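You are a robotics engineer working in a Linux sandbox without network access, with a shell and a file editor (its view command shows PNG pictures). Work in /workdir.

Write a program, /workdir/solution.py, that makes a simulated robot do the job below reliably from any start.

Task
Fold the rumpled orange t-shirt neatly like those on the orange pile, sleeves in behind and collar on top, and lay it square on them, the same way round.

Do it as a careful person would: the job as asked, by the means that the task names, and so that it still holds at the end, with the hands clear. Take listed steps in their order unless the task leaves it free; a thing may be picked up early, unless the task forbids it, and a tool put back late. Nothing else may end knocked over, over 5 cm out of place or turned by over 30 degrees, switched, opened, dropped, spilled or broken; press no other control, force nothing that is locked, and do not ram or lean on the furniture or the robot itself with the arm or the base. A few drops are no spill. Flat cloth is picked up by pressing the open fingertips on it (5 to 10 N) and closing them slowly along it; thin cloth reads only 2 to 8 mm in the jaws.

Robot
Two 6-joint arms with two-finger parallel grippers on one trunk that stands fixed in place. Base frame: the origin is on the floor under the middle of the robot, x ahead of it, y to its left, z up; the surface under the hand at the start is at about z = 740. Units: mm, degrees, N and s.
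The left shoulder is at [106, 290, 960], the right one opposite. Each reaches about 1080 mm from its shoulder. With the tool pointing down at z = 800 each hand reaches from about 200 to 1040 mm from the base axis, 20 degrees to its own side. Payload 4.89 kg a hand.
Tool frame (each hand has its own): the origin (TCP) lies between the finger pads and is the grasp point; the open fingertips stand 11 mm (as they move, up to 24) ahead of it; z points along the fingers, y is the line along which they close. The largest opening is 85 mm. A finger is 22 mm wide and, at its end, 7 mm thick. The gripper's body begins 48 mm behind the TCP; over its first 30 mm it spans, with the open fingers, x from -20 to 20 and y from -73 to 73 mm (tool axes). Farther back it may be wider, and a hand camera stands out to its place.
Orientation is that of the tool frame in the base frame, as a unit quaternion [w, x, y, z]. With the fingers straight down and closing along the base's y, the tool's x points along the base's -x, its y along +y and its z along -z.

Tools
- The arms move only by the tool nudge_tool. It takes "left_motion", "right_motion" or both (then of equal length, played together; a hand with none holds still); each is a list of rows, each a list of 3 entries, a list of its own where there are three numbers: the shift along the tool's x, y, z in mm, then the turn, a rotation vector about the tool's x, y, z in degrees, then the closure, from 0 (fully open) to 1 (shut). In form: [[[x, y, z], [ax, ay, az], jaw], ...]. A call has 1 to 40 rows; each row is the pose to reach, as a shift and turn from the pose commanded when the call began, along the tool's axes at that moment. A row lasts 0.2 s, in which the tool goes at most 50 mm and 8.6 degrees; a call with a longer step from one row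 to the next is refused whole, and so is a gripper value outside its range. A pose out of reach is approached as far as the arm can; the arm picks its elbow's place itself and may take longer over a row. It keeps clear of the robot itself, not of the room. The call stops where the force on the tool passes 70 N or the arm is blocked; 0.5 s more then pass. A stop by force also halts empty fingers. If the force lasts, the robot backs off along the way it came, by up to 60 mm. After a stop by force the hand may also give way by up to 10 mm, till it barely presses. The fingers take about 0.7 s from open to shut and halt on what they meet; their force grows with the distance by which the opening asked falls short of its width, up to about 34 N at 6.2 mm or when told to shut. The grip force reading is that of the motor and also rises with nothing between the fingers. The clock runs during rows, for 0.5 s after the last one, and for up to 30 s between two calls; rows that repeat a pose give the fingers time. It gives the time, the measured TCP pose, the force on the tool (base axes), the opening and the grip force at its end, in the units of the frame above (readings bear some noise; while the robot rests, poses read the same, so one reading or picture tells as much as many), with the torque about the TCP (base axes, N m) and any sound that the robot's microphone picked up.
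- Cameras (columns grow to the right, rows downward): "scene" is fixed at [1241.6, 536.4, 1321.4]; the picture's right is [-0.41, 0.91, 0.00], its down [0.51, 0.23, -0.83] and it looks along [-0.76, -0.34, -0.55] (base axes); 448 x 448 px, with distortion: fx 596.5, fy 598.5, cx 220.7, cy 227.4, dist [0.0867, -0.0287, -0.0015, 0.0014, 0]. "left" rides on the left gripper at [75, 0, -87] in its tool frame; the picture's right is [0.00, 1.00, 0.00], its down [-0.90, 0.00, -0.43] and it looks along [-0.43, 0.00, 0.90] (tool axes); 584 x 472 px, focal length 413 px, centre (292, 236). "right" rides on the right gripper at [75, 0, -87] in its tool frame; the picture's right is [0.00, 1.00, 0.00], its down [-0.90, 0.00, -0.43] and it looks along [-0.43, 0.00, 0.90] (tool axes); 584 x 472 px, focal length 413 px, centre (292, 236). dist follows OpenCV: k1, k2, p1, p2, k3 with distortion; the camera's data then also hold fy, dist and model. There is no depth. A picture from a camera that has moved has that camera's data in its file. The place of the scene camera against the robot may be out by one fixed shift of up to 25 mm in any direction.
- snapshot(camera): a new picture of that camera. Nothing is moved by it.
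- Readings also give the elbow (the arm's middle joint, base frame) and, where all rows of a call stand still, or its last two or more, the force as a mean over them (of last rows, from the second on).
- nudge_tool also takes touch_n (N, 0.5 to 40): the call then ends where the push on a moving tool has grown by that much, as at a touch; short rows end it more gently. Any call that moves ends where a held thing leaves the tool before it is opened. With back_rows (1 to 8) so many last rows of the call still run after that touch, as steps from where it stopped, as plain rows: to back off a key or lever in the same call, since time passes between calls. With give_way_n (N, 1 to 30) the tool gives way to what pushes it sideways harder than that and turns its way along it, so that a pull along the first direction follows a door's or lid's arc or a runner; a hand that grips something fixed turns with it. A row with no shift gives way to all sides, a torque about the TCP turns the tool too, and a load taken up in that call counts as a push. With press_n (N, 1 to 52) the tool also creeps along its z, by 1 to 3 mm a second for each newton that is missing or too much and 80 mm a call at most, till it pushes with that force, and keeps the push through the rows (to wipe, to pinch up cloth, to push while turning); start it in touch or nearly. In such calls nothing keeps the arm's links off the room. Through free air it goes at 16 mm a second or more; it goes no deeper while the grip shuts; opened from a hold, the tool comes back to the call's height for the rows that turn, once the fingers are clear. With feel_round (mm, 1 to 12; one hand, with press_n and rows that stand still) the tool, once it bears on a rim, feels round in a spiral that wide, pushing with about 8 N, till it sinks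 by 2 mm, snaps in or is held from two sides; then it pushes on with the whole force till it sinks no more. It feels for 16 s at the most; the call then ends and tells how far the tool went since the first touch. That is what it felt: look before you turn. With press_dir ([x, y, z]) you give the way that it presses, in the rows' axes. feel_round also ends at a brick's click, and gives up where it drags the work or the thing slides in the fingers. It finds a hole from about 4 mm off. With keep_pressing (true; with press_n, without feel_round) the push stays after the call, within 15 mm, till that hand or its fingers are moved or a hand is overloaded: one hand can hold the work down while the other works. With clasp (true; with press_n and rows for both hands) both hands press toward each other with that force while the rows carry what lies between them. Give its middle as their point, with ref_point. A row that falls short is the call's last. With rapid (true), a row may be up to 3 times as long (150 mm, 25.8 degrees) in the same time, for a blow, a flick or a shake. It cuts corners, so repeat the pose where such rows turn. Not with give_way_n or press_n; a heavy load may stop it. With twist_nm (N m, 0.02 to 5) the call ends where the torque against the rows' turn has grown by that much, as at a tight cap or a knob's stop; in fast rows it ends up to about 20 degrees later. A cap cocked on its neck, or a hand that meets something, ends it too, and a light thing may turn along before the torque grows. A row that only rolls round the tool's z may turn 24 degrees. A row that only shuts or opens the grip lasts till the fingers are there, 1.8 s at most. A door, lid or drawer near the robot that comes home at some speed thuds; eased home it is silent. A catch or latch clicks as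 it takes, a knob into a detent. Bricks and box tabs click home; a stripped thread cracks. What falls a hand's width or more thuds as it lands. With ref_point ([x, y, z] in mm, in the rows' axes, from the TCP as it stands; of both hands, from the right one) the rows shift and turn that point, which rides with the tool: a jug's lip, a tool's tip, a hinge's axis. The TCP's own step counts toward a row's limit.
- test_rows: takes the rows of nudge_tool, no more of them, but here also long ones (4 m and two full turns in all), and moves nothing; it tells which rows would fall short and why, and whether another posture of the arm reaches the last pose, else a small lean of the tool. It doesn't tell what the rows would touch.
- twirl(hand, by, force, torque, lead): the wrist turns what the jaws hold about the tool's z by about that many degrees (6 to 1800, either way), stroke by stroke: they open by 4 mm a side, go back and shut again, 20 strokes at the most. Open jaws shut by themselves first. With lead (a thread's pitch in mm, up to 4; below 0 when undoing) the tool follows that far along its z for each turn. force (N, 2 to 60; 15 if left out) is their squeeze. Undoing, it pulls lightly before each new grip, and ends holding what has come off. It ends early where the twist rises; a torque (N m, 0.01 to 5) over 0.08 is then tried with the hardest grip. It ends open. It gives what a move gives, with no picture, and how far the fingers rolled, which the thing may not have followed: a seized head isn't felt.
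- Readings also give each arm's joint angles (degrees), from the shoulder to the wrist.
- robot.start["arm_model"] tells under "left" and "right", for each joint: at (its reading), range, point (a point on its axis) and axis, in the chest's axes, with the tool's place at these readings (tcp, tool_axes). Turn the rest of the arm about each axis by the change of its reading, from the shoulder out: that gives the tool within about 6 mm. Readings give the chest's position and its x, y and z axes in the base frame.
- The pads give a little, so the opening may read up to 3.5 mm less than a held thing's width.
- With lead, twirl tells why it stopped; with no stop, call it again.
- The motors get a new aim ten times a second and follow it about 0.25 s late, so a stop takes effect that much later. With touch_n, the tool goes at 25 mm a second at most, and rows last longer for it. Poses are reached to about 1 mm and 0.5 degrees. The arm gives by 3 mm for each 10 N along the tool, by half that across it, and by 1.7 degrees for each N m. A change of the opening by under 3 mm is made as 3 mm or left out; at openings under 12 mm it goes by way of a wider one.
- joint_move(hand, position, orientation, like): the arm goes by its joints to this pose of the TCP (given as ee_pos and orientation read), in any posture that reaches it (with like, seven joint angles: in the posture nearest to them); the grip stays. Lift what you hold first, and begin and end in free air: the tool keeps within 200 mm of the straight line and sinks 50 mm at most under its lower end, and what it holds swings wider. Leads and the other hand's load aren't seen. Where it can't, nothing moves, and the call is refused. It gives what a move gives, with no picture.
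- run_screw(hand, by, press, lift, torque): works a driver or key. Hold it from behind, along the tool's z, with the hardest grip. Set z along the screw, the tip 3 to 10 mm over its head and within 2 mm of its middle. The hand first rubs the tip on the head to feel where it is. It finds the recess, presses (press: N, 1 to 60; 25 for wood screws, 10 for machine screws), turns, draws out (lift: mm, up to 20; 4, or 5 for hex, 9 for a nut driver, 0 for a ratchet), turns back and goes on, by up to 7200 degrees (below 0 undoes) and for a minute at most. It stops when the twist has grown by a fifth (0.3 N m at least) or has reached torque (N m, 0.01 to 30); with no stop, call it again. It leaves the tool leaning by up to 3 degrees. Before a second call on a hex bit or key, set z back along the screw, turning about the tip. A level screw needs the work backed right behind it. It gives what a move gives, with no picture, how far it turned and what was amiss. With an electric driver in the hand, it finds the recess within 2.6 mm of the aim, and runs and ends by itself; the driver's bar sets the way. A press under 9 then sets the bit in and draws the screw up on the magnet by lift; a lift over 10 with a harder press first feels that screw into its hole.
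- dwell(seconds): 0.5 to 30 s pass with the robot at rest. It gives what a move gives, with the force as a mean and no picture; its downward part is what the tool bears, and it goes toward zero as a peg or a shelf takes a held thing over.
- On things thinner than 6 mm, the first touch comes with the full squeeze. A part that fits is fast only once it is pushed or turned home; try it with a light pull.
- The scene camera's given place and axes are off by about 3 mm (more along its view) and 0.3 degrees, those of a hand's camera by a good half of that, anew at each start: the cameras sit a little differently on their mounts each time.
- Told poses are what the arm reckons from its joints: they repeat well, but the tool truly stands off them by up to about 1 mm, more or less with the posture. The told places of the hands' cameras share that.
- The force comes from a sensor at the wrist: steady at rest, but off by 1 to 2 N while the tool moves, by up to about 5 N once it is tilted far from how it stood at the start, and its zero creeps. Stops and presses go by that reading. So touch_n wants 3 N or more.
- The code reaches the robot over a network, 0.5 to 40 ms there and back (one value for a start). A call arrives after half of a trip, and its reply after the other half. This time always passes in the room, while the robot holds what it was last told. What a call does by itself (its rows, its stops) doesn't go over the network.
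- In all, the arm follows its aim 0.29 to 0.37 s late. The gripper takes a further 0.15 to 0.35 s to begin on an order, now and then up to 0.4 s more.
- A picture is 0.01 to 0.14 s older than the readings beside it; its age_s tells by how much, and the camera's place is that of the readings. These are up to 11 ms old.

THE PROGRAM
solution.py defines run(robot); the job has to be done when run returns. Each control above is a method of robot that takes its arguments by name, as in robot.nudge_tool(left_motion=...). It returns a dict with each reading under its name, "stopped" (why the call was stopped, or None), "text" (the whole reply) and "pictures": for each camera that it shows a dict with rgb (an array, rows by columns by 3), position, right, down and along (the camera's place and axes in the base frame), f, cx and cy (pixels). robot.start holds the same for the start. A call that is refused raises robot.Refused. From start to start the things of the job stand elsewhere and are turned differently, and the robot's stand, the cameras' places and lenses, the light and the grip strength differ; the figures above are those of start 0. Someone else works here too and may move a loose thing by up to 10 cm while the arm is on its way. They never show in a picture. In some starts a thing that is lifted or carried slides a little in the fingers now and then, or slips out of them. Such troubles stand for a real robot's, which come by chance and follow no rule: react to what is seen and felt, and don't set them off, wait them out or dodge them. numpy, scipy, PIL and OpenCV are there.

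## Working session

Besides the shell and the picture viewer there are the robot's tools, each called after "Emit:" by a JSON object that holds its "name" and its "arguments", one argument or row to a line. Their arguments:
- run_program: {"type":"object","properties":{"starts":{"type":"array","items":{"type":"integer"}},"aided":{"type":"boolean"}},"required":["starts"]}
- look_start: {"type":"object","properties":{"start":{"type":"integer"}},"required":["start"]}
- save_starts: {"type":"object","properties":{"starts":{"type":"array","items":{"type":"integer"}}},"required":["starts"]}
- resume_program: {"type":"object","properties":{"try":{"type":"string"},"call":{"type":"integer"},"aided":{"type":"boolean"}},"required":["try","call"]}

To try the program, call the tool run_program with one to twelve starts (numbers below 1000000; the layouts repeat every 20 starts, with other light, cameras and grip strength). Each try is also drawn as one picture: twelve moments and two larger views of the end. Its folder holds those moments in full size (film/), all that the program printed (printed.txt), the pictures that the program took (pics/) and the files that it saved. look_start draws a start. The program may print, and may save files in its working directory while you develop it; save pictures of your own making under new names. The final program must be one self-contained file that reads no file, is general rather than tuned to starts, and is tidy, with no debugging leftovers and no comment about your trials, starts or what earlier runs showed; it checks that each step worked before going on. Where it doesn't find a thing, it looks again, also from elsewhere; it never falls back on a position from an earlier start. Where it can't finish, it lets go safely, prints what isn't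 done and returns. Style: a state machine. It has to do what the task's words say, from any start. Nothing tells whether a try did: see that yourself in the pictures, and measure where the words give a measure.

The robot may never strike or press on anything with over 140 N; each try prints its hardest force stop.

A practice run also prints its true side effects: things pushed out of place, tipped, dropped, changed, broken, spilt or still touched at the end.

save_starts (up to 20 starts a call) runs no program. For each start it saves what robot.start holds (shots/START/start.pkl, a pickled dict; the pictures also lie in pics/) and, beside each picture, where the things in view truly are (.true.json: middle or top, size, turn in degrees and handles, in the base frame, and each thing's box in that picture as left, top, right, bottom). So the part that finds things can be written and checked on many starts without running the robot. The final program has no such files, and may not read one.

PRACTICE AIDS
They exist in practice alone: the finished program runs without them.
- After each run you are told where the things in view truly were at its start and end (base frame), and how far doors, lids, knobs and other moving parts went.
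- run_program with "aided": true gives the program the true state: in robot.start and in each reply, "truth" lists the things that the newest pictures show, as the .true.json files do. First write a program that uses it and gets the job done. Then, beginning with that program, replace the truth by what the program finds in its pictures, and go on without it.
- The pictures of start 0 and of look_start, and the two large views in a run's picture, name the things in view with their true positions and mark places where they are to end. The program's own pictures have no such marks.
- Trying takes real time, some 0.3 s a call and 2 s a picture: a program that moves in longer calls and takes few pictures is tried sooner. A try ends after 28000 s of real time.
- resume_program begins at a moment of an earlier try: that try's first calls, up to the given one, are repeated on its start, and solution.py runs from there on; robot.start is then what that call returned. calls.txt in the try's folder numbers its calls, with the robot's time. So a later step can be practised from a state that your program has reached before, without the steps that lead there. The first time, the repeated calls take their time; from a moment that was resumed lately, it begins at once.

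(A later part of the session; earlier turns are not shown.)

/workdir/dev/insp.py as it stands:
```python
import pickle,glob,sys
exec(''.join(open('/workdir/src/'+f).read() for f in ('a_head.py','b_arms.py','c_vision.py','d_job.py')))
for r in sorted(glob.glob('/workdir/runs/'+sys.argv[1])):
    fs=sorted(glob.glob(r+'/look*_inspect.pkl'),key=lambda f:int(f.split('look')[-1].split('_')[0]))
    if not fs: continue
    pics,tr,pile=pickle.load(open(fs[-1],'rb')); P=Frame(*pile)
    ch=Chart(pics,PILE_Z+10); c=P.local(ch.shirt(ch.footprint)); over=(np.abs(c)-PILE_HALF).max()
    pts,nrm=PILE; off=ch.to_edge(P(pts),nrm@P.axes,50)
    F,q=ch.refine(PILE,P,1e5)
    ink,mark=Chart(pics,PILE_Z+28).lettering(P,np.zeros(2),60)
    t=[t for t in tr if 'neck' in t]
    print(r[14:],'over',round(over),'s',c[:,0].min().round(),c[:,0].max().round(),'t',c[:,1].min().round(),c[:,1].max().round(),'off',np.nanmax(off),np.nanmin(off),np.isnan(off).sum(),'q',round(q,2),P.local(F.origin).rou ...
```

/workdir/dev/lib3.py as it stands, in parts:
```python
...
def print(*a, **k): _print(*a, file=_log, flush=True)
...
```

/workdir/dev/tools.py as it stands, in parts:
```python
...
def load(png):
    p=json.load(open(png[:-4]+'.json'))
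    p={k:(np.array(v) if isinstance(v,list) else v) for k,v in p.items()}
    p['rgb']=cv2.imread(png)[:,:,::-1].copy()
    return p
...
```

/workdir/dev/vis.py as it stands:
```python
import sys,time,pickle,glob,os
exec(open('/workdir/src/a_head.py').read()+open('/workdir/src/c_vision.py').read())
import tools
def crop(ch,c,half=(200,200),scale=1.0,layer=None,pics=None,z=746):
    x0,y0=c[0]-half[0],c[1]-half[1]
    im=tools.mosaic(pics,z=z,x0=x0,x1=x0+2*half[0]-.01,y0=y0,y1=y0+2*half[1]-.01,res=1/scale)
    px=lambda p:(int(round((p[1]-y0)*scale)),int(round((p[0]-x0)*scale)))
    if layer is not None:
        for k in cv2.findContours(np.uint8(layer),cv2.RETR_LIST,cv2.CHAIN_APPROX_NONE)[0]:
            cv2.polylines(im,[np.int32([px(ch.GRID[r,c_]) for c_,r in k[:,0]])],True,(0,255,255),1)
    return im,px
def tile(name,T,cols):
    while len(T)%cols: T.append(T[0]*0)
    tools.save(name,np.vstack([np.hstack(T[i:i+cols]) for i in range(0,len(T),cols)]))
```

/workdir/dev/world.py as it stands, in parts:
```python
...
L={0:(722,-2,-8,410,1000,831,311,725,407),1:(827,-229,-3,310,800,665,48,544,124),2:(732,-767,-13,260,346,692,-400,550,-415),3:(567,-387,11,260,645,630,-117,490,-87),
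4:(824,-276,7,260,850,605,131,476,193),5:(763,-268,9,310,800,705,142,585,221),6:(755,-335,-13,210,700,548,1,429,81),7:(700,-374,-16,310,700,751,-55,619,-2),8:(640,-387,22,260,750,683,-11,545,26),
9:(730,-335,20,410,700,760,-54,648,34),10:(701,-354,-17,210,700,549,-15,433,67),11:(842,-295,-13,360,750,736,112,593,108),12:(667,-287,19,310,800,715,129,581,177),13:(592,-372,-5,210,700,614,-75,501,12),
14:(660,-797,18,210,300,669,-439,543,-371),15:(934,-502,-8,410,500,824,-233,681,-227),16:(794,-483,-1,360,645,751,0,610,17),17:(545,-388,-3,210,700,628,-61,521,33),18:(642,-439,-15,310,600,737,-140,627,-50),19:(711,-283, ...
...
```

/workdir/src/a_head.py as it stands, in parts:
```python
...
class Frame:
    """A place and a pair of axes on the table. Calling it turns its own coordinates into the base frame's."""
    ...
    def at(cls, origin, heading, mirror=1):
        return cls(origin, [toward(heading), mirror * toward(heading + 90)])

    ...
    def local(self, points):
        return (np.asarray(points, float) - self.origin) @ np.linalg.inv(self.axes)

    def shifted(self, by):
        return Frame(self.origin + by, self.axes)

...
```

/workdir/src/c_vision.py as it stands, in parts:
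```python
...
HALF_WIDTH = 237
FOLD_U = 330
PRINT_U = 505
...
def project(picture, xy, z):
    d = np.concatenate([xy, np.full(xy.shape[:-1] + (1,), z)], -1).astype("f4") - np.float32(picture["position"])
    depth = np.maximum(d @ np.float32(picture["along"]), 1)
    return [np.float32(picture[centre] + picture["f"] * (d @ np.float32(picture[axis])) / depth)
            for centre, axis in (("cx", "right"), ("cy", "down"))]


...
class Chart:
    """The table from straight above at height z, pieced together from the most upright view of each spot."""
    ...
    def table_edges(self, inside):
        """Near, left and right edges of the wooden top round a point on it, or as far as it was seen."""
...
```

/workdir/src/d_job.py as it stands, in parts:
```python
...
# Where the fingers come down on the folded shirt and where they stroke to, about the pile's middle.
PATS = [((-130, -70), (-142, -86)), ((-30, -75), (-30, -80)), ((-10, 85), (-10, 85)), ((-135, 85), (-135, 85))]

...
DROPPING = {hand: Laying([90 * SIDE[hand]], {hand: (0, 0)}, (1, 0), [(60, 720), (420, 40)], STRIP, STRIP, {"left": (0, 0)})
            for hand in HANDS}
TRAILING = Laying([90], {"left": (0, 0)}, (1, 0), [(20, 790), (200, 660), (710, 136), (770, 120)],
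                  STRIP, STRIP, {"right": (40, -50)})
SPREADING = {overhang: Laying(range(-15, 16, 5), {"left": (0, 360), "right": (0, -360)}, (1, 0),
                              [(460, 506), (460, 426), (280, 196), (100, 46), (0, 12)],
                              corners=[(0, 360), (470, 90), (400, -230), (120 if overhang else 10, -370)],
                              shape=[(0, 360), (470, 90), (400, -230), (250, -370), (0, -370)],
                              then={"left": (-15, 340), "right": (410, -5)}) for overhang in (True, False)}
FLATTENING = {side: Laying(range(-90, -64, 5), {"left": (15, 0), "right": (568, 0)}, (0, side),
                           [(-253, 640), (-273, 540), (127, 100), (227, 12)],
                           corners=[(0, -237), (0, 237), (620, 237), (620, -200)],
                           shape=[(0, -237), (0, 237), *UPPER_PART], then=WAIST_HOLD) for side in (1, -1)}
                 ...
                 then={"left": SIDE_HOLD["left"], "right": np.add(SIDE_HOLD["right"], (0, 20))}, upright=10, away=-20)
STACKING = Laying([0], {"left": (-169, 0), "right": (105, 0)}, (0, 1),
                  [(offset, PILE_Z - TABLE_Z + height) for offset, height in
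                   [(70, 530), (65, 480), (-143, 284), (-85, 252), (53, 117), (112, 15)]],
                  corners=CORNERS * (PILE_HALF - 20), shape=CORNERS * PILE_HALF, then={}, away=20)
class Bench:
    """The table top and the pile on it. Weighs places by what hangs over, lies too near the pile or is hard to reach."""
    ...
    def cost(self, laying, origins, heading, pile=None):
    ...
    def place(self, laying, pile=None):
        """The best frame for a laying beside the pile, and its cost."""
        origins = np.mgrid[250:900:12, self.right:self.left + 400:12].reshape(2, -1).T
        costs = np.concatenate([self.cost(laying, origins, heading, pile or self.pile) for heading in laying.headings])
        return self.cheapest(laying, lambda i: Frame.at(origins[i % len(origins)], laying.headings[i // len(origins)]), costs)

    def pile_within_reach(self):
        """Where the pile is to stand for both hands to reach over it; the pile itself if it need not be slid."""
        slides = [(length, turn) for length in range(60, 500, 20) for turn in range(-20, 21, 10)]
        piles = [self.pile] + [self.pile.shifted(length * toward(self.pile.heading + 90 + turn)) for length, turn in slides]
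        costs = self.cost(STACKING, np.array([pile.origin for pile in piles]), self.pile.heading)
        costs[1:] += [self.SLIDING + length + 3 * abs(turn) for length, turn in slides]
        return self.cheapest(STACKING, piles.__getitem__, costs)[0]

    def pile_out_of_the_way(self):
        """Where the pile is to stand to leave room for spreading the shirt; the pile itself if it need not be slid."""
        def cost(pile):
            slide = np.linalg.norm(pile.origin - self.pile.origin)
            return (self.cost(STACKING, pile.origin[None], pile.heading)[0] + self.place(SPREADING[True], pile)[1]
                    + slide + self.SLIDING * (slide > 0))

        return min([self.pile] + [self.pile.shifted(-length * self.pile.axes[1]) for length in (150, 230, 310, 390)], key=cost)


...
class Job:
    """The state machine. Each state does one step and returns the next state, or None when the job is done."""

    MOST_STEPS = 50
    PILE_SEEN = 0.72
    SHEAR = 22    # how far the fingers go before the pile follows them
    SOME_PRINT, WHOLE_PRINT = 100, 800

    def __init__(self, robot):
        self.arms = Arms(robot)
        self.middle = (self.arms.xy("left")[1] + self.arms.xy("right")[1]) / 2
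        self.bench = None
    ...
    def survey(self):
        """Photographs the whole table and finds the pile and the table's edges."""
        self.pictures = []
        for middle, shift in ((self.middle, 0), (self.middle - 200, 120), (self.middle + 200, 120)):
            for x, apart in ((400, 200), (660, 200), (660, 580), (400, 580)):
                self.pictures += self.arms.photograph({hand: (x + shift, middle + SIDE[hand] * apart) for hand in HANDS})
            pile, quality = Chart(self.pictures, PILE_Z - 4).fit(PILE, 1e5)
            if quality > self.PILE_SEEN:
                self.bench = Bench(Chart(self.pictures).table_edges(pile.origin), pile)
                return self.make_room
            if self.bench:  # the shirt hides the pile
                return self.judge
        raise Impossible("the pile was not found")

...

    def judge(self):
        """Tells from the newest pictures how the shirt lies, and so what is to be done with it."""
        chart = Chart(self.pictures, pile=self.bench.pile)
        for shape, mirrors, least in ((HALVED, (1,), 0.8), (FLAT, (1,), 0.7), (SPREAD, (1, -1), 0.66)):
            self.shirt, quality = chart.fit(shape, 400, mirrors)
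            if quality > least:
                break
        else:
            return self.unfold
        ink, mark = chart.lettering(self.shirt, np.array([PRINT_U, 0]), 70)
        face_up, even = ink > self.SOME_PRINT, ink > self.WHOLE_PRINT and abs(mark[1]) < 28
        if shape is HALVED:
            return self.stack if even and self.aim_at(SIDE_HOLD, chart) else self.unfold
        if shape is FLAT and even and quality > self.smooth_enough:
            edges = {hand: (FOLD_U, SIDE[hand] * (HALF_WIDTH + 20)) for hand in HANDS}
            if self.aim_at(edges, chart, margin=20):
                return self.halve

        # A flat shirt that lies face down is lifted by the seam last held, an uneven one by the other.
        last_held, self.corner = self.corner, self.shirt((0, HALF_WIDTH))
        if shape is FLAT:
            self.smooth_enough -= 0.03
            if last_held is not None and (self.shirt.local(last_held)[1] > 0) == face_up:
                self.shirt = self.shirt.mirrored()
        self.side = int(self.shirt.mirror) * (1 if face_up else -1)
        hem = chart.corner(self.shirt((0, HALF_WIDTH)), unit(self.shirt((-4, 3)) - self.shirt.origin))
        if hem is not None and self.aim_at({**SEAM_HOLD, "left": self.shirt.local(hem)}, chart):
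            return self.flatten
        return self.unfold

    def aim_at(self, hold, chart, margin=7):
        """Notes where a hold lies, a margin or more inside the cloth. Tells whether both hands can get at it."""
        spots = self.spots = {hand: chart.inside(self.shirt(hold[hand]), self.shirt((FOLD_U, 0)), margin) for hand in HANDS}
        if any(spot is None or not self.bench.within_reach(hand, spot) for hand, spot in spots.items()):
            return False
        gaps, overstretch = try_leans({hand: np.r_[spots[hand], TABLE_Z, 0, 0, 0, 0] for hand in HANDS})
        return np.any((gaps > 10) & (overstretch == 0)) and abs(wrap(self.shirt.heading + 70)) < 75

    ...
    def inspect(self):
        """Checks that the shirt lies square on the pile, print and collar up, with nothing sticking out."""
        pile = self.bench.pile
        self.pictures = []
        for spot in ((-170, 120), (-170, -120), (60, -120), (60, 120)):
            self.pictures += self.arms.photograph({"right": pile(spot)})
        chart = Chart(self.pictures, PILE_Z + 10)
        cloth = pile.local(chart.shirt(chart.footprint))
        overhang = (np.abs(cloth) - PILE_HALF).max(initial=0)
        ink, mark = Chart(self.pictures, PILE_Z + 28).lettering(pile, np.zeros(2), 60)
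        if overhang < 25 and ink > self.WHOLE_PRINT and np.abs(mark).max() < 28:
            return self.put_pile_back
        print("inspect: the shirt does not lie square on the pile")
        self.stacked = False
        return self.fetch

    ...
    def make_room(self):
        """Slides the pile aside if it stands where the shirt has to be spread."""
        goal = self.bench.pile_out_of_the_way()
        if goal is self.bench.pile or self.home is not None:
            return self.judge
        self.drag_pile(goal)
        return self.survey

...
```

View /workdir/pics/f.png

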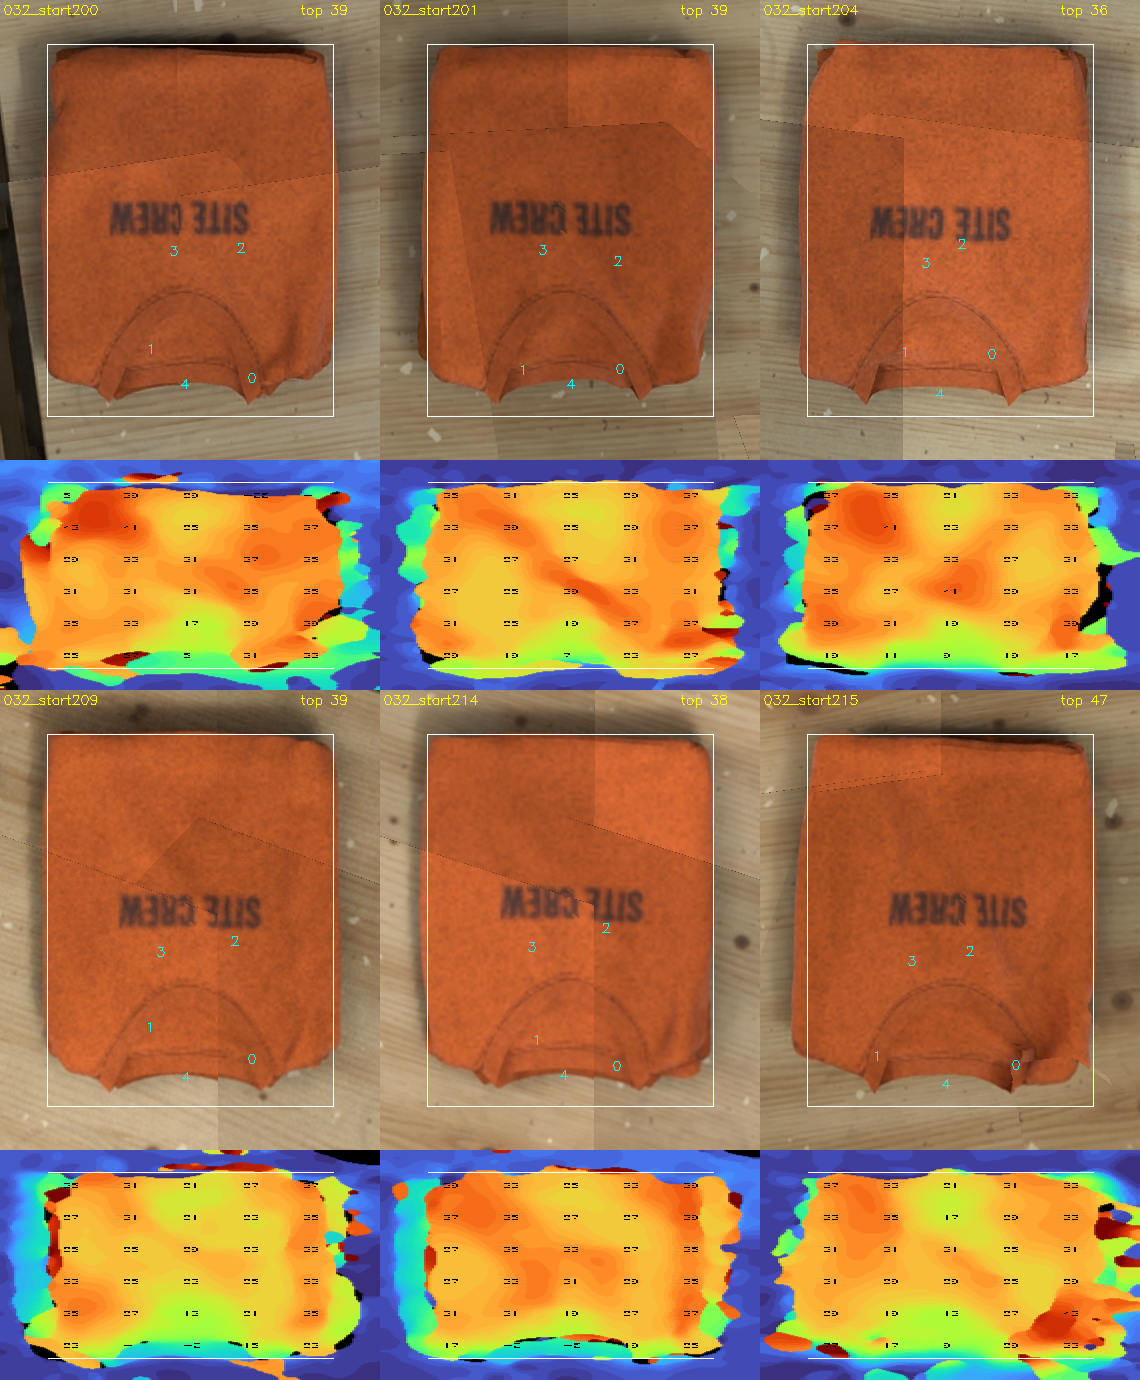

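```bash
cd /workdir/dev; cat world.py; cat mock.py | head -80
```

```text
"""offline: the real program against a kinematic mock with drawn pictures"""
import sys,time,pickle,glob,numpy as np,cv2
import mock
SRC=''.join(open('/workdir/src/'+f).read() for f in ('a_head.py','b_arms.py','c_vision.py','d_job.py'))
exec(SRC)
L={0:(722,-2,-8,410,1000,831,311,725,407),1:(827,-229,-3,310,800,665,48,544,124),2:(732,-767,-13,260,346,692,-400,550,-415),3:(567,-387,11,260,645,630,-117,490,-87),
4:(824,-276,7,260,850,605,131,476,193),5:(763,-268,9,310,800,705,142,585,221),6:(755,-335,-13,210,700,548,1,429,81),7:(700,-374,-16,310,700,751,-55,619,-2),8:(640,-387,22,260,750,683,-11,545,26),
9:(730,-335,20,410,700,760,-54,648,34),10:(701,-354,-17,210,700,549,-15,433,67),11:(842,-295,-13,360,750,736,112,593,108),12:(667,-287,19,310,800,715,129,581,177),13:(592,-372,-5,210,700,614,-75,501,12),
14:(660,-797,18,210,300,669,-439,543,-371),15:(934,-502,-8,410,500,824,-233,681,-227),16:(794,-483,-1,360,645,751,0,610,17),17:(545,-388,-3,210,700,628,-61,521,33),18:(642,-439,-15,310,600,737,-140,627,-50),19:(711,-283,18,360,750,719,-8,600,72)}
ORANGE,INK=(215,95,40),(70,55,50)
class World(mock.Mock):
    def __init__(s,k):
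        super().__init__(k); px,py,ph,s.near,s.left,cx,cy,tx,ty=L[k]
        s.pile=Frame.at((px,py),ph); f=Frame.at((cx,cy),bearing([tx-cx,ty-cy])); s.on=False
        s.shapes=[(f(110*toward(np.arange(0,360,15))),ORANGE),(f([(0,50),(150,12),(150,-12),(0,-50)]),ORANGE)]
    def snapshot(s,camera):
        s.n+=1; r=s.reply(); R=s.R[camera]
        p=dict(position=s.p[camera]+R@[75,0,-87],right=R@[0,1,0],down=R@unit([-.9,0,-.43]),along=R@unit([-.43,0,.9]),f=413.,cx=292.,cy=236.)
        im=np.full((472,584,3),110,'u1')
        def fill(P,z,c):
            P=outline([*P,P[0]],step=20)[0] if len(P)<5 and c!=INK and np.ptp(P,axis=0).max()>500 else np.array(P,float)
            u,v=project(p,P,z); cv2.fillPoly(im,[np.int32(np.c_[u,v].clip(-3000,3000)*16)],c,shift=4)
        fill(np.array([(s.near,s.left),(s.near+880,s.left),(s.near+880,s.left-1500),(s.near,s.left-1500)]),740,(200,170,120))
        for P,c in s.shapes: fill(P,746,c)
        for z in (750,775)+((795,) if s.on else ()): fill(s.pile(np.vstack(both_sides(PILE_SIDE))),z,ORANGE)
        if s.on: fill(s.pile(CORNERS*[18,75]),807,INK)
        p['rgb']=im; r['pictures']={camera:p}; return r
def play(k,verbose):
    w=World(k); job=Job(w); placed={}
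    def spy(self,laying,pile=None,f=Bench.place):
        r=f(self,laying,pile); placed[laying]=r; return r
    f0=Bench.place; Bench.place=spy
    p0=Arms.play; notes=[]
    def play_(self,rows,**o):
        if 'press_n' in o: notes.append(' '.join(f"{h[0]}{rows[h][0][:2].round().astype(int).tolist()}y{rows[h][0][3]:.0f}t{max(rows[h][0][4],posture(h,rows[h][0][:3])[1]):.0f}l{rows[h][0][5]:.0f}" for h in rows))
        p0(self,rows,**o)
    Arms.play=play_
    def lay(f,poly): w.shapes=[(f(poly),ORANGE),(f(CORNERS*[18,75]+[505,0]),INK)]
    state=job.survey
    while state:
        t=time.process_time(); name=state.__name__; state=state(); info=''
        if name=='unfold':
            F,c=placed[SPREADING[True]]; a=bearing(F((462,77))-F((0,346)))
            f=Frame.at((0,0),F.heading-41); f=f.shifted(F((-9,346))-f((0,237)))
            lay(f,[(0,237),(400,237),(392,295),(525,345),(612,200),(660,96),(680,-74),(620,-200),(525,-250)]); info=(placed[TRAILING][0].origin,round(placed[TRAILING][1]),F.origin,round(F.heading),round(c))
        if name=='flatten':
            F,c=placed[FLATTENING[1]]; lay(F,[(0,-237),(0,237),(400,237),(525,290),*SHOULDER,*[(u,-v) for u,v in SHOULDER[::-1]],(525,-290),(400,-237)]); info=(F.origin,round(F.heading),round(c))
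        if name=='halve':
            F,c=placed[HALVING]; lay(F,[(320,-237),(320,237),(525,290),*SHOULDER,*[(u,-v) for u,v in SHOULDER[::-1]],(525,-290)]); info=(F((330,0)).round(),round(F.heading),round(c))
        if name=='stack' and state.__name__=='smooth': w.shapes=[]; w.on=True; info=(round(job.bench.cost(STACKING,w.pile.origin[None],w.pile.heading)[0]),round(Bench.crowding(STACKING,w.pile)))
        if verbose and name not in('look','judge','survey','make_room','inspect','put_pile_back','smooth') or verbose>1: print(f'  {name} {w.clock:.0f}s #{w.n} cpu {time.process_time()-t:.1f}',info,*notes)
        notes.clear()
        if w.n>400: print('LOOP'); break
    Bench.place=f0; Arms.play=p0
# the mock's pile follows the hand; the trailed shirt appears when the left hand ends its trail
d0,q0,g0=Job.drag_pile,Job.push_pile,Arms.go
def drag(self,goal): d0(self,goal); w=self.arms.robot; print('   drag',(goal.origin-w.pile.origin).round()); w.pile=Frame(goal.origin,w.pile.axes)
def push(self,a,d): q0(self,a,d); w=self.arms.robot; print('   push',a,round(d)); w.pile=self.bench.pile
def go(self,ways,*a,**k):
    g0(self,ways,*a,**k)
    if list(ways)==['left'] and len(ways['left'])==3 and self.state['left'][2]<900:
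        self.robot.shapes=[(self.xy('left')+np.array([(0,0),(80,-300),(50,-730),(-60,-680),(-80,-300)]),ORANGE)]
Job.drag_pile,Job.push_pile,Arms.go=drag,push,go
if __name__=='__main__':
    for k in map(int,sys.argv[2:]): print('layout',k); play(k,int(sys.argv[1]))
import numpy as np, pickle, sys, os, importlib.util
from scipy.spatial.transform import Rotation as Rot
import arm
from lib1 import ik, tip, q2m
RANGE=np.array([[-170,170],[-95,112],[2,164],[-66,273],[-170,170],[-175,175]])
class Refused(Exception): pass
class Mock:
    Refused=Refused
    mock=True
    def __init__(s,k,pics=None):
        s.start=pickle.load(open(f'/workdir/shots/{k}/start.pkl','rb')); s.k=k
        s.start.setdefault("truth",[])
        s.p={h:np.array(s.start[h+'_ee_pos'],float) for h in('left','right')}
        s.R={h:q2m(s.start[h+'_orientation']) for h in s.p}; s.w={h:85. for h in s.p}; s.clock=0; s.n=0; s.q7={h:0 for h in s.p}; s.warn=set()
    def reply(s):
        r=dict(stopped=None,clock=round(s.clock,1),text='')
        for h in s.p:
            q=Rot.from_matrix(s.R[h]).as_quat(); z=(s.p[h]+s.R[h][:,2]*tip(s.w[h]))[2]
            r.update({h+'_ee_pos':s.p[h].tolist(),h+'_orientation':[q[3],*q[:3]],h+'_ft_force':[0,0,max(0,(747-z)/.3)],h+'_width':max(s.w[h],6.)})
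        return r
    def say(s,*a):
        if (s.n,a[0]) not in s.warn: s.warn.add((s.n,a[0])); print('start',s.k,'call',s.n,*a)
    def nudge_tool(s,left_motion=None,right_motion=None,rapid=False,**kw):
        s.n+=1; M={h:m for h,m in(('left',left_motion),('right',right_motion)) if m}
        n=len(next(iter(M.values()))); assert 1<=n<=40 and all(len(m)==n for m in M.values())
        assert not(rapid and 'press_n' in kw)
        P0=dict(s.p); R0=dict(s.R)
        for i in range(n):
            for h,m in M.items():
                d,t,j=m[i]; assert 0<=j<=1
                p=P0[h]+R0[h]@np.array(d); R=R0[h]@Rot.from_rotvec(t,degrees=True).as_matrix()
                k=3 if rapid else 1
                if np.linalg.norm(p-s.p[h])>50*k or np.degrees(Rot.from_matrix(s.R[h].T@R).magnitude())>8.6*k: s.say('STEP',h,i,np.linalg.norm(p-s.p[h]),np.degrees(Rot.from_matrix(s.R[h].T@R).magnitude()))
                q,dd=ik(h,p,R)
                if q is None or dd>812: s.say('REACH '+h,p.round(),round(dd))
                else:
                    q[3]=(q[3]+66)%360-66
                    if (q<RANGE[:,0]).any() or (q>RANGE[:,1]).any() or abs(q[5]-s.q7[h])>100: s.say('JOINT '+h,p.round(),q.round())
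                    s.q7[h]=q[5]
                if p[2]+R[2,2]*tip(85*(1-j))<739: s.say('LOW '+h,p.round())
                if p[0]<305 and p[2]<900: s.say('NEAR '+h,p.round())
                s.p[h],s.R[h],s.w[h]=p,R,85*(1-j)
            g=arm.gap(*[arm.links(h,s.p[h][None],s.R[h][None])[0] for h in('left','right')])[0]
            if g<8: s.say('CLOSE',round(g),s.p['left'].round(),s.p['right'].round())
        s.clock+=n*.2+.55
        return s.reply()
    def dwell(s,seconds): s.n+=1; s.clock+=seconds; return s.reply()
    def snapshot(s,camera):
        s.n+=1; r=s.reply(); r['pictures']={camera:s.start['pictures'][camera]}; return r
def go(path,starts):
    os.makedirs('/tmp/mock',exist_ok=True); os.chdir('/tmp/mock')
    for k in starts:
        sp=importlib.util.spec_from_file_location('sol',path); m=importlib.util.module_from_spec(sp); sp.loader.exec_module(m); m.run(Mock(k))
if __name__=='__main__': go('/workdir/solution.py',[int(a) for a in sys.argv[1:]])
```

```bash
cd /workdir/dev; cat > t10.py <<'E'
import world
from world import *
for k in range(20):
    px,py,ph,near,left,*_=L[k]; b=Bench((near,left,left-1500),Frame.at((px,py),ph))
    g=b.pile_out_of_the_way(); s0=(g.origin-b.pile.origin).round(); b.pile=g
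    c0=[round(b.place(l)[1]) for l in (TRAILING,SPREADING[True],SPREADING[False],FLATTENING[1],FLATTENING[-1],DROPPING['left'],DROPPING['right'])]
    g=b.pile_within_reach(); s1=(g.origin-b.pile.origin).round(); b.pile=g
    c1=[round(b.place(l)[1]) for l in (TRAILING,SPREADING[True],SPREADING[False],FLATTENING[1],FLATTENING[-1],DROPPING['left'],DROPPING['right'])]
    print(k,s0,c0,s1,c1 if s1.any() else '', [round(b.cost(STACKING,g.shifted(-l*g.axes[1]).origin[None],g.heading)[0]) for l in (0,150,230,310,390)])
E
python3 t10.py
```

```text
0 [ -43. -307.] [74, 416, 884, 233, 125, 29, 509] [0. 0.]  [87, 16912, 72546, 202727, 463042]
1 [0. 0.] [67, 556, 570, 178, 94, 27, 140] [0. 0.]  [87, 6827, 51009, 166705, 416444]
2 [0. 0.] [66, 58, 58, 70, 68, 41, 58] [ 19. 360.] [155, 10772, 10775, 13118, 11600, 132, 141] [86, 55230, 174730, 418804, 818360]
3 [0. 0.] [62, 117, 117, 83, 77, 29, 66] [-19.  98.] [62, 579, 579, 125, 117, 29, 87] [68, 5724, 57008, 192041, 488755]
4 [0. 0.] [62, 264, 264, 92, 78, 24, 76] [0. 0.]  [109, 76599, 231433, 553701, 1078707]
5 [0. 0.] [66, 334, 347, 105, 82, 27, 99] [0. 0.]  [83, 42966, 154696, 406082, 861962]
6 [0. 0.] [58, 282, 282, 97, 89, 25, 70] [0. 0.]  [84, 8355, 54604, 173972, 427279]
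7 [0. 0.] [66, 246, 255, 85, 80, 29, 82] [0. 0.]  [80, 7715, 52963, 173438, 431753]
8 [0. 0.] [62, 91, 91, 77, 75, 26, 65] [-37.  93.] [62, 359, 359, 127, 83, 26, 82] [73, 41876, 158477, 421783, 908819]
9 [0. 0.] [74, 176, 481, 194, 115, 33, 109] [-34.  94.] [76, 535, 1610, 421, 802, 35, 2417] [78, 32630, 135388, 370067, 809912]
10 [0. 0.] [58, 322, 322, 91, 87, 25, 69] [0. 0.]  [80, 2203, 29837, 115051, 315882]
11 [0. 0.] [70, 300, 424, 158, 110, 30, 129] [0. 0.]  [90, 10198, 56874, 175743, 419795]
12 [0. 0.] [66, 293, 305, 108, 86, 27, 95] [0. 0.]  [77, 53967, 185135, 479793, 1001618]
13 [0. 0.] [58, 154, 154, 77, 73, 25, 63] [0. 0.]  [73, 14803, 84382, 252480, 601203]
14 [0. 0.] [63, 56, 56, 83, 66, 42, 54] [ 17. 480.] [3522, 8725, 8725, 12051, 11948, 3493, 559] [78, 88620, 264390, 625848, 1208055]
15 [0. 0.] [74, 74, 101, 95, 95, 40, 74] [-46. 215.] [129, 3009, 3009, 6460, 6460, 95, 302] [93, 40538, 136852, 339450, 681204]
16 [0. 0.] [70, 66, 86, 79, 79, 33, 70] [-28. 178.] [70, 402, 460, 114, 106, 33, 110] [84, 31310, 122364, 330125, 709062]
17 [0. 0.] [58, 109, 109, 76, 73, 25, 62] [0. 0.]  [70, 20798, 102833, 297369, 687941]
18 [0. 0.] [66, 107, 108, 80, 80, 33, 70] [0. 0.]  [78, 35622, 130202, 341955, 725417]
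19 [0. 0.] [70, 264, 444, 122, 97, 30, 113] [0. 0.]  [80, 70107, 221243, 544277, 1091353]
```

```bash
cd /workdir/dev; python3 - <<'E'
import pickle,glob,json
pics,tr,pile=pickle.load(open('/workdir/runs/032_start204/look5_inspect.pkl','rb')) if glob.glob('/workdir/runs/032_start204/look5_inspect.pkl') else None
for t in tr: print(t)
print(open(glob.glob('/workdir/shots/0/pics/*scene.true.json')[0]).read()[:2500])
E
ls /workdir/runs/032_start204; cat /workdir/runs/032_start204/printed.txt; python3 insp.py '032*'
```

```text
{'name': 'orange t-shirt', 'centre': [809.0, -281.0, 793.0], 'corners': [[943.0, -122.0, 797.0], [630.0, -185.0, 795.0], [666.0, -404.0, 809.0], [984.0, -407.0, 791.0]], 'top_z': 828.0, 'own_corners': [[943.0, -221.0, 781.0], [953.0, -307.0, 781.0], [838.0, -266.0, 781.0], [863.0, -299.0, 785.0]], 'lies_open': 0.28, 'neck': [989.0, -263.0, 781.0]}
{'name': 'folded orange t-shirt', 'centre': [824.0, -276.0, 769.0], 'size': [286.0, 372.0, 20.0], 'yaw': -83.0, 'tilt': 0, 'foot_top_z': [760.0, 779.0]}
{'name': 'folded orange t-shirt', 'centre': [840.0, -275.0, 749.0], 'size': [286.0, 372.0, 20.0], 'yaw': -85.0, 'tilt': 0, 'foot_top_z': [736.0, 762.0]}
{"time_s": 0.0, "things": [{"name": "orange t-shirt", "centre": [831.0, 311.0, 781.0], "corners": [[897.0, 411.0, 751.0], [721.0, 407.0, 752.0], [772.0, 213.0, 769.0], [959.0, 251.0, 742.0]], "top_z": 881.0, "own_corners": [[725.0, 407.0, 742.0], [839.0, 327.0, 741.0], [721.0, 276.0, 743.0], [800.0, 411.0, 741.0]], "lies_open": 0.13, "neck": [955.0, 245.0, 749.0], "box": [59, 304, 301, 458]}, {"name": "folded orange t-shirt", "centre": [722.0, -2.0, 769.0], "size": [286.0, 372.0, 20.0], "yaw": -98.0, "tilt": 0, "foot_top_z": [760.0, 779.0], "box": [-9, 191, 163, 368]}, {"name": "folded orange t-shirt", "centre":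 [737.0, -14.0, 749.0], "size": [286.0, 372.0, 20.0], "yaw": -101.0, "tilt": 0, "foot_top_z": [736.0, 762.0], "box": [-9, 250, 160, 382]}]}
calls.txt
film
film.png
log.txt
look1_judge.pkl
look2_judge.pkl
look3_judge.pkl
look4_judge.pkl
look5_inspect.pkl
look6_inspect.pkl
pics
printed.txt
solution.py
The shirt lies folded on the pile.
sim 165.9 real 1952
032_start200 over 6 s -188.0 172.0 t -149.0 148.0 off 11.5 -1.5 0 q 0.82 [-0. -2.] -0.3 ink 2228.0 [-12. -12.] 39.0
032_start201 over 5 s -185.0 173.0 t -148.0 146.0 off 11.5 -7.5 0 q 0.79 [-2. -4.] -0.5 ink 2148.0 [-13. -11.] 39.0
032_start204 over 8 s -189.0 176.0 t -151.0 141.0 off 13.5 -4.5 0 q 0.82 [-0. -3.] -1.7 ink 2372.0 [ -8. -12.] 36.0
032_start209 over 7 s -190.0 167.0 t -149.0 150.0 off 14.5 -0.5 0 q 0.65 [-1. -1.] -1.2 ink 1636.0 [-9. -1.] 39.0
032_start214 over 7 s -187.0 168.0 t -150.0 143.0 off 13.5 -1.5 0 q 0.81 [-0. -0.] -1.2 ink 1736.0 [-17.   1.] 38.0
032_start215 over 13 s -187.0 174.0 t -156.0 147.0 off 19.5 -6.5 0 q 0.67 [ 1. -3.] -0.8 ink 1712.0 [-13.   6.] 47.0
```

View /workdir/runs/032_start204/film.png

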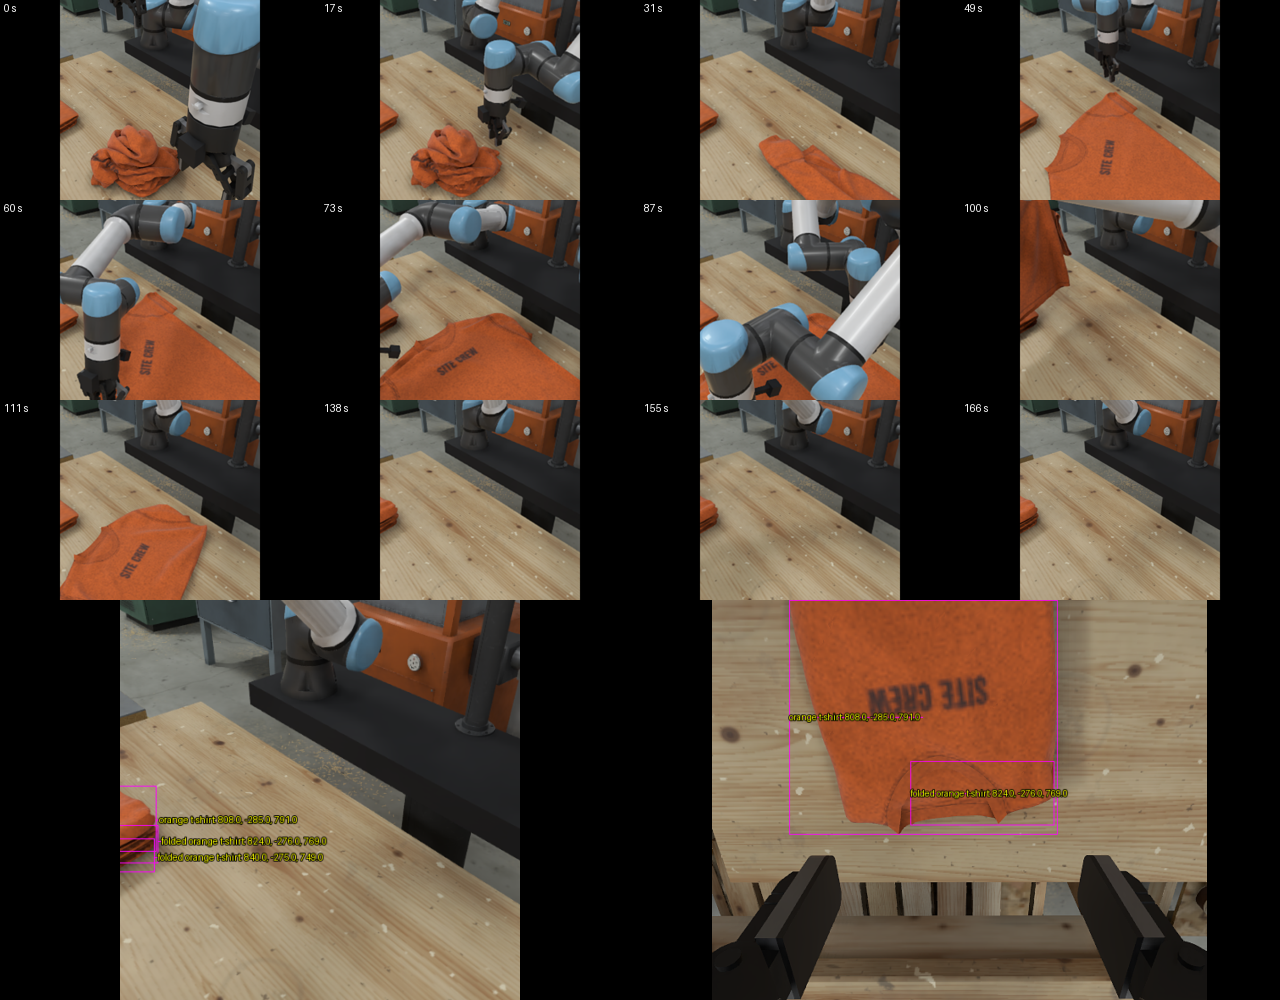

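```bash
cd /workdir/dev; cat > t11.py <<'E'
exec(open('/workdir/dev/vis.py').read())
T=[]
for r in ('032_start204','032_start200','032_start209'):
    pics,tr,pile=pickle.load(open(f'/workdir/runs/{r}/look1_judge.pkl','rb'))
    tr2=pickle.load(open(sorted(glob.glob(f'/workdir/runs/{r}/look*_inspect.pkl'))[0],'rb'))[1]
    F=Frame(*pile)
    ps=sorted(pics,key=lambda p:np.linalg.norm(p['position'][:2]-F((100,0))))[:1]
    for p in ps:
        S,Tt=np.meshgrid(np.arange(-230,230,.75),np.arange(-190,190,.75),indexing='ij'); G=F(np.dstack([S,Tt]))
        u,v=tools.project(p,np.dstack([G,np.full(S.shape,775.)])); top=cv2.remap(p['rgb'],u.astype('f4'),v.astype('f4'),cv2.INTER_LINEAR)
        f=lambda s,t:(int((t+190)/.75),int((s+230)/.75))
        cv2.rectangle(top,f(-186,-143),f(186,143),(255,255,255),1)
        print(r,F.local(p['position'][:2]).round(),p['position'][2],[(F.local(t['centre'][:2]).round(),t['yaw']+90-F.heading) for t in tr2 if 'yaw' in t])
        T.append(top)
tile('t',T,3)
E
python3 t11.py
```

```text
032_start204 [-251.  -83.] 1370.5 [(array([0., 2.]), 0.5907037302825442), (array([16.,  1.]), -1.4092962697174558)]
032_start200 [-83. -68.] 1367.2 []
032_start209 [-94. 166.] 1369.7 []
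```

View /workdir/pics/t.png

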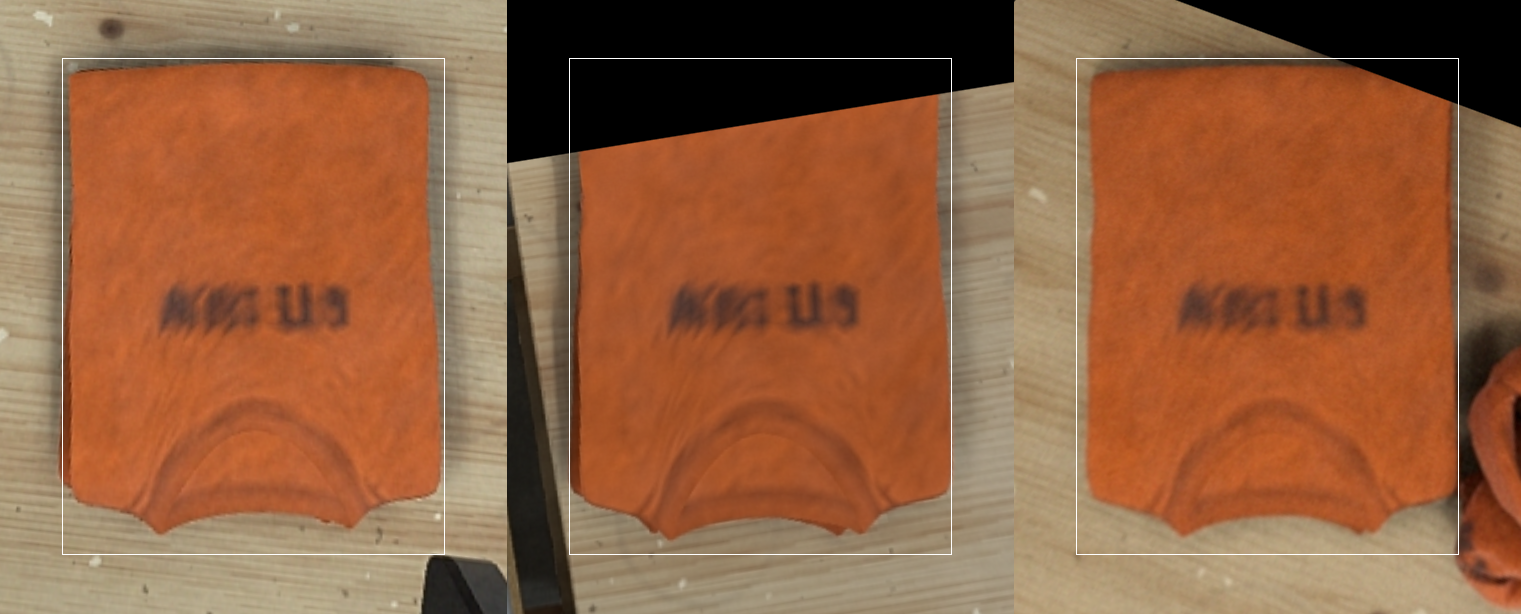

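```bash
cd /workdir/runs; for d in 03[012]_*; do echo -n "$d "; grep -A3 "judge -> stack" $d/log.txt | grep truth | tail -1 | cut -c1-140; echo; done | grep truth; for d in 032_*; do grep -A2 "inspect ->" $d/log.txt | grep truth | tail -1; done
```

```text
030_start63    truth [484, -10] [[635, 209], [615, -229], [499, -257], [548, 209]] [665, -10] [[321, 215], [330, -239], [618, -234], [635, 209]] 0.49 77
030_start64    truth [482, 6] [[624, 255], [586, -230], [513, -233], [558, 231]] [670, 2] [[329, 238], [320, -217], [570, -260], [624, 255]] 0.49 768.0
030_start65    truth [483, -1] [[611, 233], [635, -229], [520, -256], [552, 232]] [663, 2] [[325, 231], [325, -229], [635, -229], [634, 222]] 0.5 770.0
030_start67    truth [482, -2] [[632, 230], [602, -205], [553, -212], [555, 213]] [664, -11] [[328, 225], [324, -230], [562, -273], [632, 241]] 0.48 774
030_start70    truth [480, -8] [[587, 211], [620, -239], [521, -251], [541, 219]] [665, -10] [[328, 215], [317, -224], [620, -239], [612, 216]] 0.49 772
031_start80    truth [482, 8] [[652, 248], [628, -211], [502, -257], [524, 271]] [657, 4] [[341, 245], [335, -230], [629, -214], [652, 248]] 0.51 774.0
031_start83    truth [481, -2] [[657, 230], [603, -162], [495, -274], [513, 265]] [659, 5] [[330, 236], [323, -236], [632, -200], [657, 230]] 0.49 781.0
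031_start89    truth [481, 7] [[644, 245], [632, -227], [494, -247], [540, 267]] [660, 7] [[329, 244], [327, -231], [632, -227], [644, 245]] 0.5 771.0
031_start95    truth [484, 7] [[656, 233], [619, -223], [486, -249], [504, 278]] [662, 2] [[332, 245], [335, -237], [619, -223], [654, 242]] 0.5 779.0
031_start99    truth [484, 14] [[624, 236], [598, -193], [564, -172], [531, 275]] [664, 13] [[330, 247], [331, -220], [591, -236], [627, 257]] 0.48 777.
032_start200    truth [484, -1] [[637, 237], [628, -223], [550, -256], [544, 253]] [659, 1] [[331, 238], [324, -243], [633, -232], [637, 237]] 0.5 763.0
032_start201    truth [480, 8] [[649, 248], [612, -192], [537, -241], [540, 277]] [659, 2] [[324, 244], [320, -228], [551, -284], [649, 248]] 0.49 778.0
032_start204    truth [483, 8] [[620, 256], [610, -187], [503, -252], [546, 237]] [662, -1] [[329, 246], [336, -230], [605, -215], [622, 259]] 0.5 776.0
032_start209    truth [482, 8] [[628, 259], [630, -216], [548, -261], [550, 244]] [658, 6] [[333, 238], [343, -222], [630, -216], [628, 259]] 0.48 773.0
032_start214    truth [487, 11] [[633, 230], [629, -217], [496, -229], [555, 243]] [661, 1] [[334, 240], [335, -222], [629, -217], [640, 244]] 0.49 772.0
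032_start215    truth [484, 8] [[643, 245], [628, -214], [529, -248], [556, 250]] [665, -1] [[327, 250], [334, -212], [631, -228], [636, 252]] 0.48 768.0
   truth [-20, 1] [[148, 61], [120, -40], [19, 51], [21, -17]] [154, -6] [[-174, 126], [-169, -134], [144, -138], [142, 134]] 0.28 818.0
   truth [-18, 0] [[139, 49], [140, -48], [31, 48], [20, -28]] [155, 0] [[-179, 135], [-181, -127], [150, -129], [150, 121]] 0.28 818.0
   truth [-17, -3] [[124, 41], [122, -45], [15, 12], [33, -25]] [164, -10] [[136, 136], [-181, 117], [-191, -111], [140, -150]] 0.29 815.0
   truth [-23, 2] [[140, 62], [108, -41], [21, 44], [33, -30]] [158, -5] [[129, 149], [-170, 142], [-186, -139], [148, -125]] 0.3 818.0
   truth [-18, -1] [[146, 46], [121, -34], [8, 35], [28, -38]] [155, -7] [[158, 126], [-169, 131], [-177, -138], [142, -135]] 0.28 817.0
   truth [-14, -5] [[145, 65], [137, -73], [32, 20], [41, -39]] [165, -5] [[-168, 132], [-183, -128], [136, -157], [149, 117]] 0.29 826.0
```

```bash
cd /workdir/src; python3 - <<'E'
import re
def sub(f,a,b):
    s=open(f).read(); assert s.count(a)==1,(f,a,s.count(a)); open(f,'w').write(s.replace(a,b))
sub('c_vision.py','FOLD_U = 330','FOLD_U = 328')
d='d_job.py'
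sub(d,'{"left": (-169, 0), "right": (105, 0)}','{"left": (-166, 0), "right": (110, 0)}')
sub(d,'PATS = [((-130, -70), (-142, -86)), ((-30, -75), (-30, -80)), ((-10, 85), (-10, 85)), ((-135, 85), (-135, 85))]',
'''PATS = [((-128, -70), (-140, -86)), ((-30, -75), (-30, -78)), ((-132, 85), (-132, 88)), ((-10, 85), (-10, 88)),
        ((92, 88), (100, 100))]''')
sub(d,'''    def pile_out_of_the_way(self):
        """Where the pile is to stand to leave room for spreading the shirt; the pile itself if it need not be slid."""
        def cost(pile):
            slide = np.linalg.norm(pile.origin - self.pile.origin)
            return (self.cost(STACKING, pile.origin[None], pile.heading)[0] + self.place(SPREADING[True], pile)[1]
                    + slide + self.SLIDING * (slide > 0))

        return min([self.pile] + [self.pile.shifted(-length * self.pile.axes[1]) for length in (150, 230, 310, 390)], key=cost)
''','''    def pile_out_of_the_way(self, home):
        """Where the pile is to stand to leave room for spreading the shirt; the pile itself if it need not be slid."""
        def cost(pile):
            slide = np.linalg.norm(pile.origin - self.pile.origin)
            stacking = self.SLIDING if pile is home else self.cost(STACKING, pile.origin[None], pile.heading)[0]
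            return min(stacking, self.SLIDING) if pile is self.pile else stacking + slide + self.SLIDING

        piles = [self.pile] + [self.pile.shifted(-length * self.pile.axes[1]) for length in (150, 230, 310, 390)]
        return min(piles + [home] * (home is not None), key=lambda pile: cost(pile) + self.place(SPREADING[True], pile)[1])
''')
sub(d,'''                self.bench = Bench(Chart(self.pictures).table_edges(pile.origin), pile)
                return self.make_room
            if self.bench:  # the shirt hides the pile
                return self.judge
''','''                self.bench = Bench(Chart(self.pictures).table_edges(pile.origin), pile)
            if self.bench:  # it keeps the pile's last pose while the shirt hides it
                return self.judge
''')
s=open(d).read()
a=s.index('    def judge(self):'); b=s.index('    def aim_at(')
s=s[:a]+s[a:b].replace('self.unfold','self.make_room')+s[b:]
open(d,'w').write(s)
sub(d,'''        goal = self.bench.pile_out_of_the_way()
        if goal is self.bench.pile or self.home is not None:
            return self.judge
''','''        goal = self.bench.pile_out_of_the_way(self.home)
        if goal is self.bench.pile:
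            return self.unfold
''')
sub(d,'if overhang < 25 and ink > self.WHOLE_PRINT and np.abs(mark).max() < 28:','if overhang < 18 and ink > self.WHOLE_PRINT and np.abs(mark).max() < 30:')
sub(d,'MOST_STEPS = 50','MOST_STEPS = 80')
E
grep -n "make_room\|self.unfold" d_job.py; grep -n "pile_out_of_the_way" ../dev/*.py
```

```text
233:            return self.make_room
237:            return self.stack if even and self.aim_at(SIDE_HOLD, chart) else self.make_room
253:        return self.make_room
382:    def make_room(self):
386:            return self.unfold
../dev/t10.py:5:    g=b.pile_out_of_the_way(); s0=(g.origin-b.pile.origin).round(); b.pile=g
```

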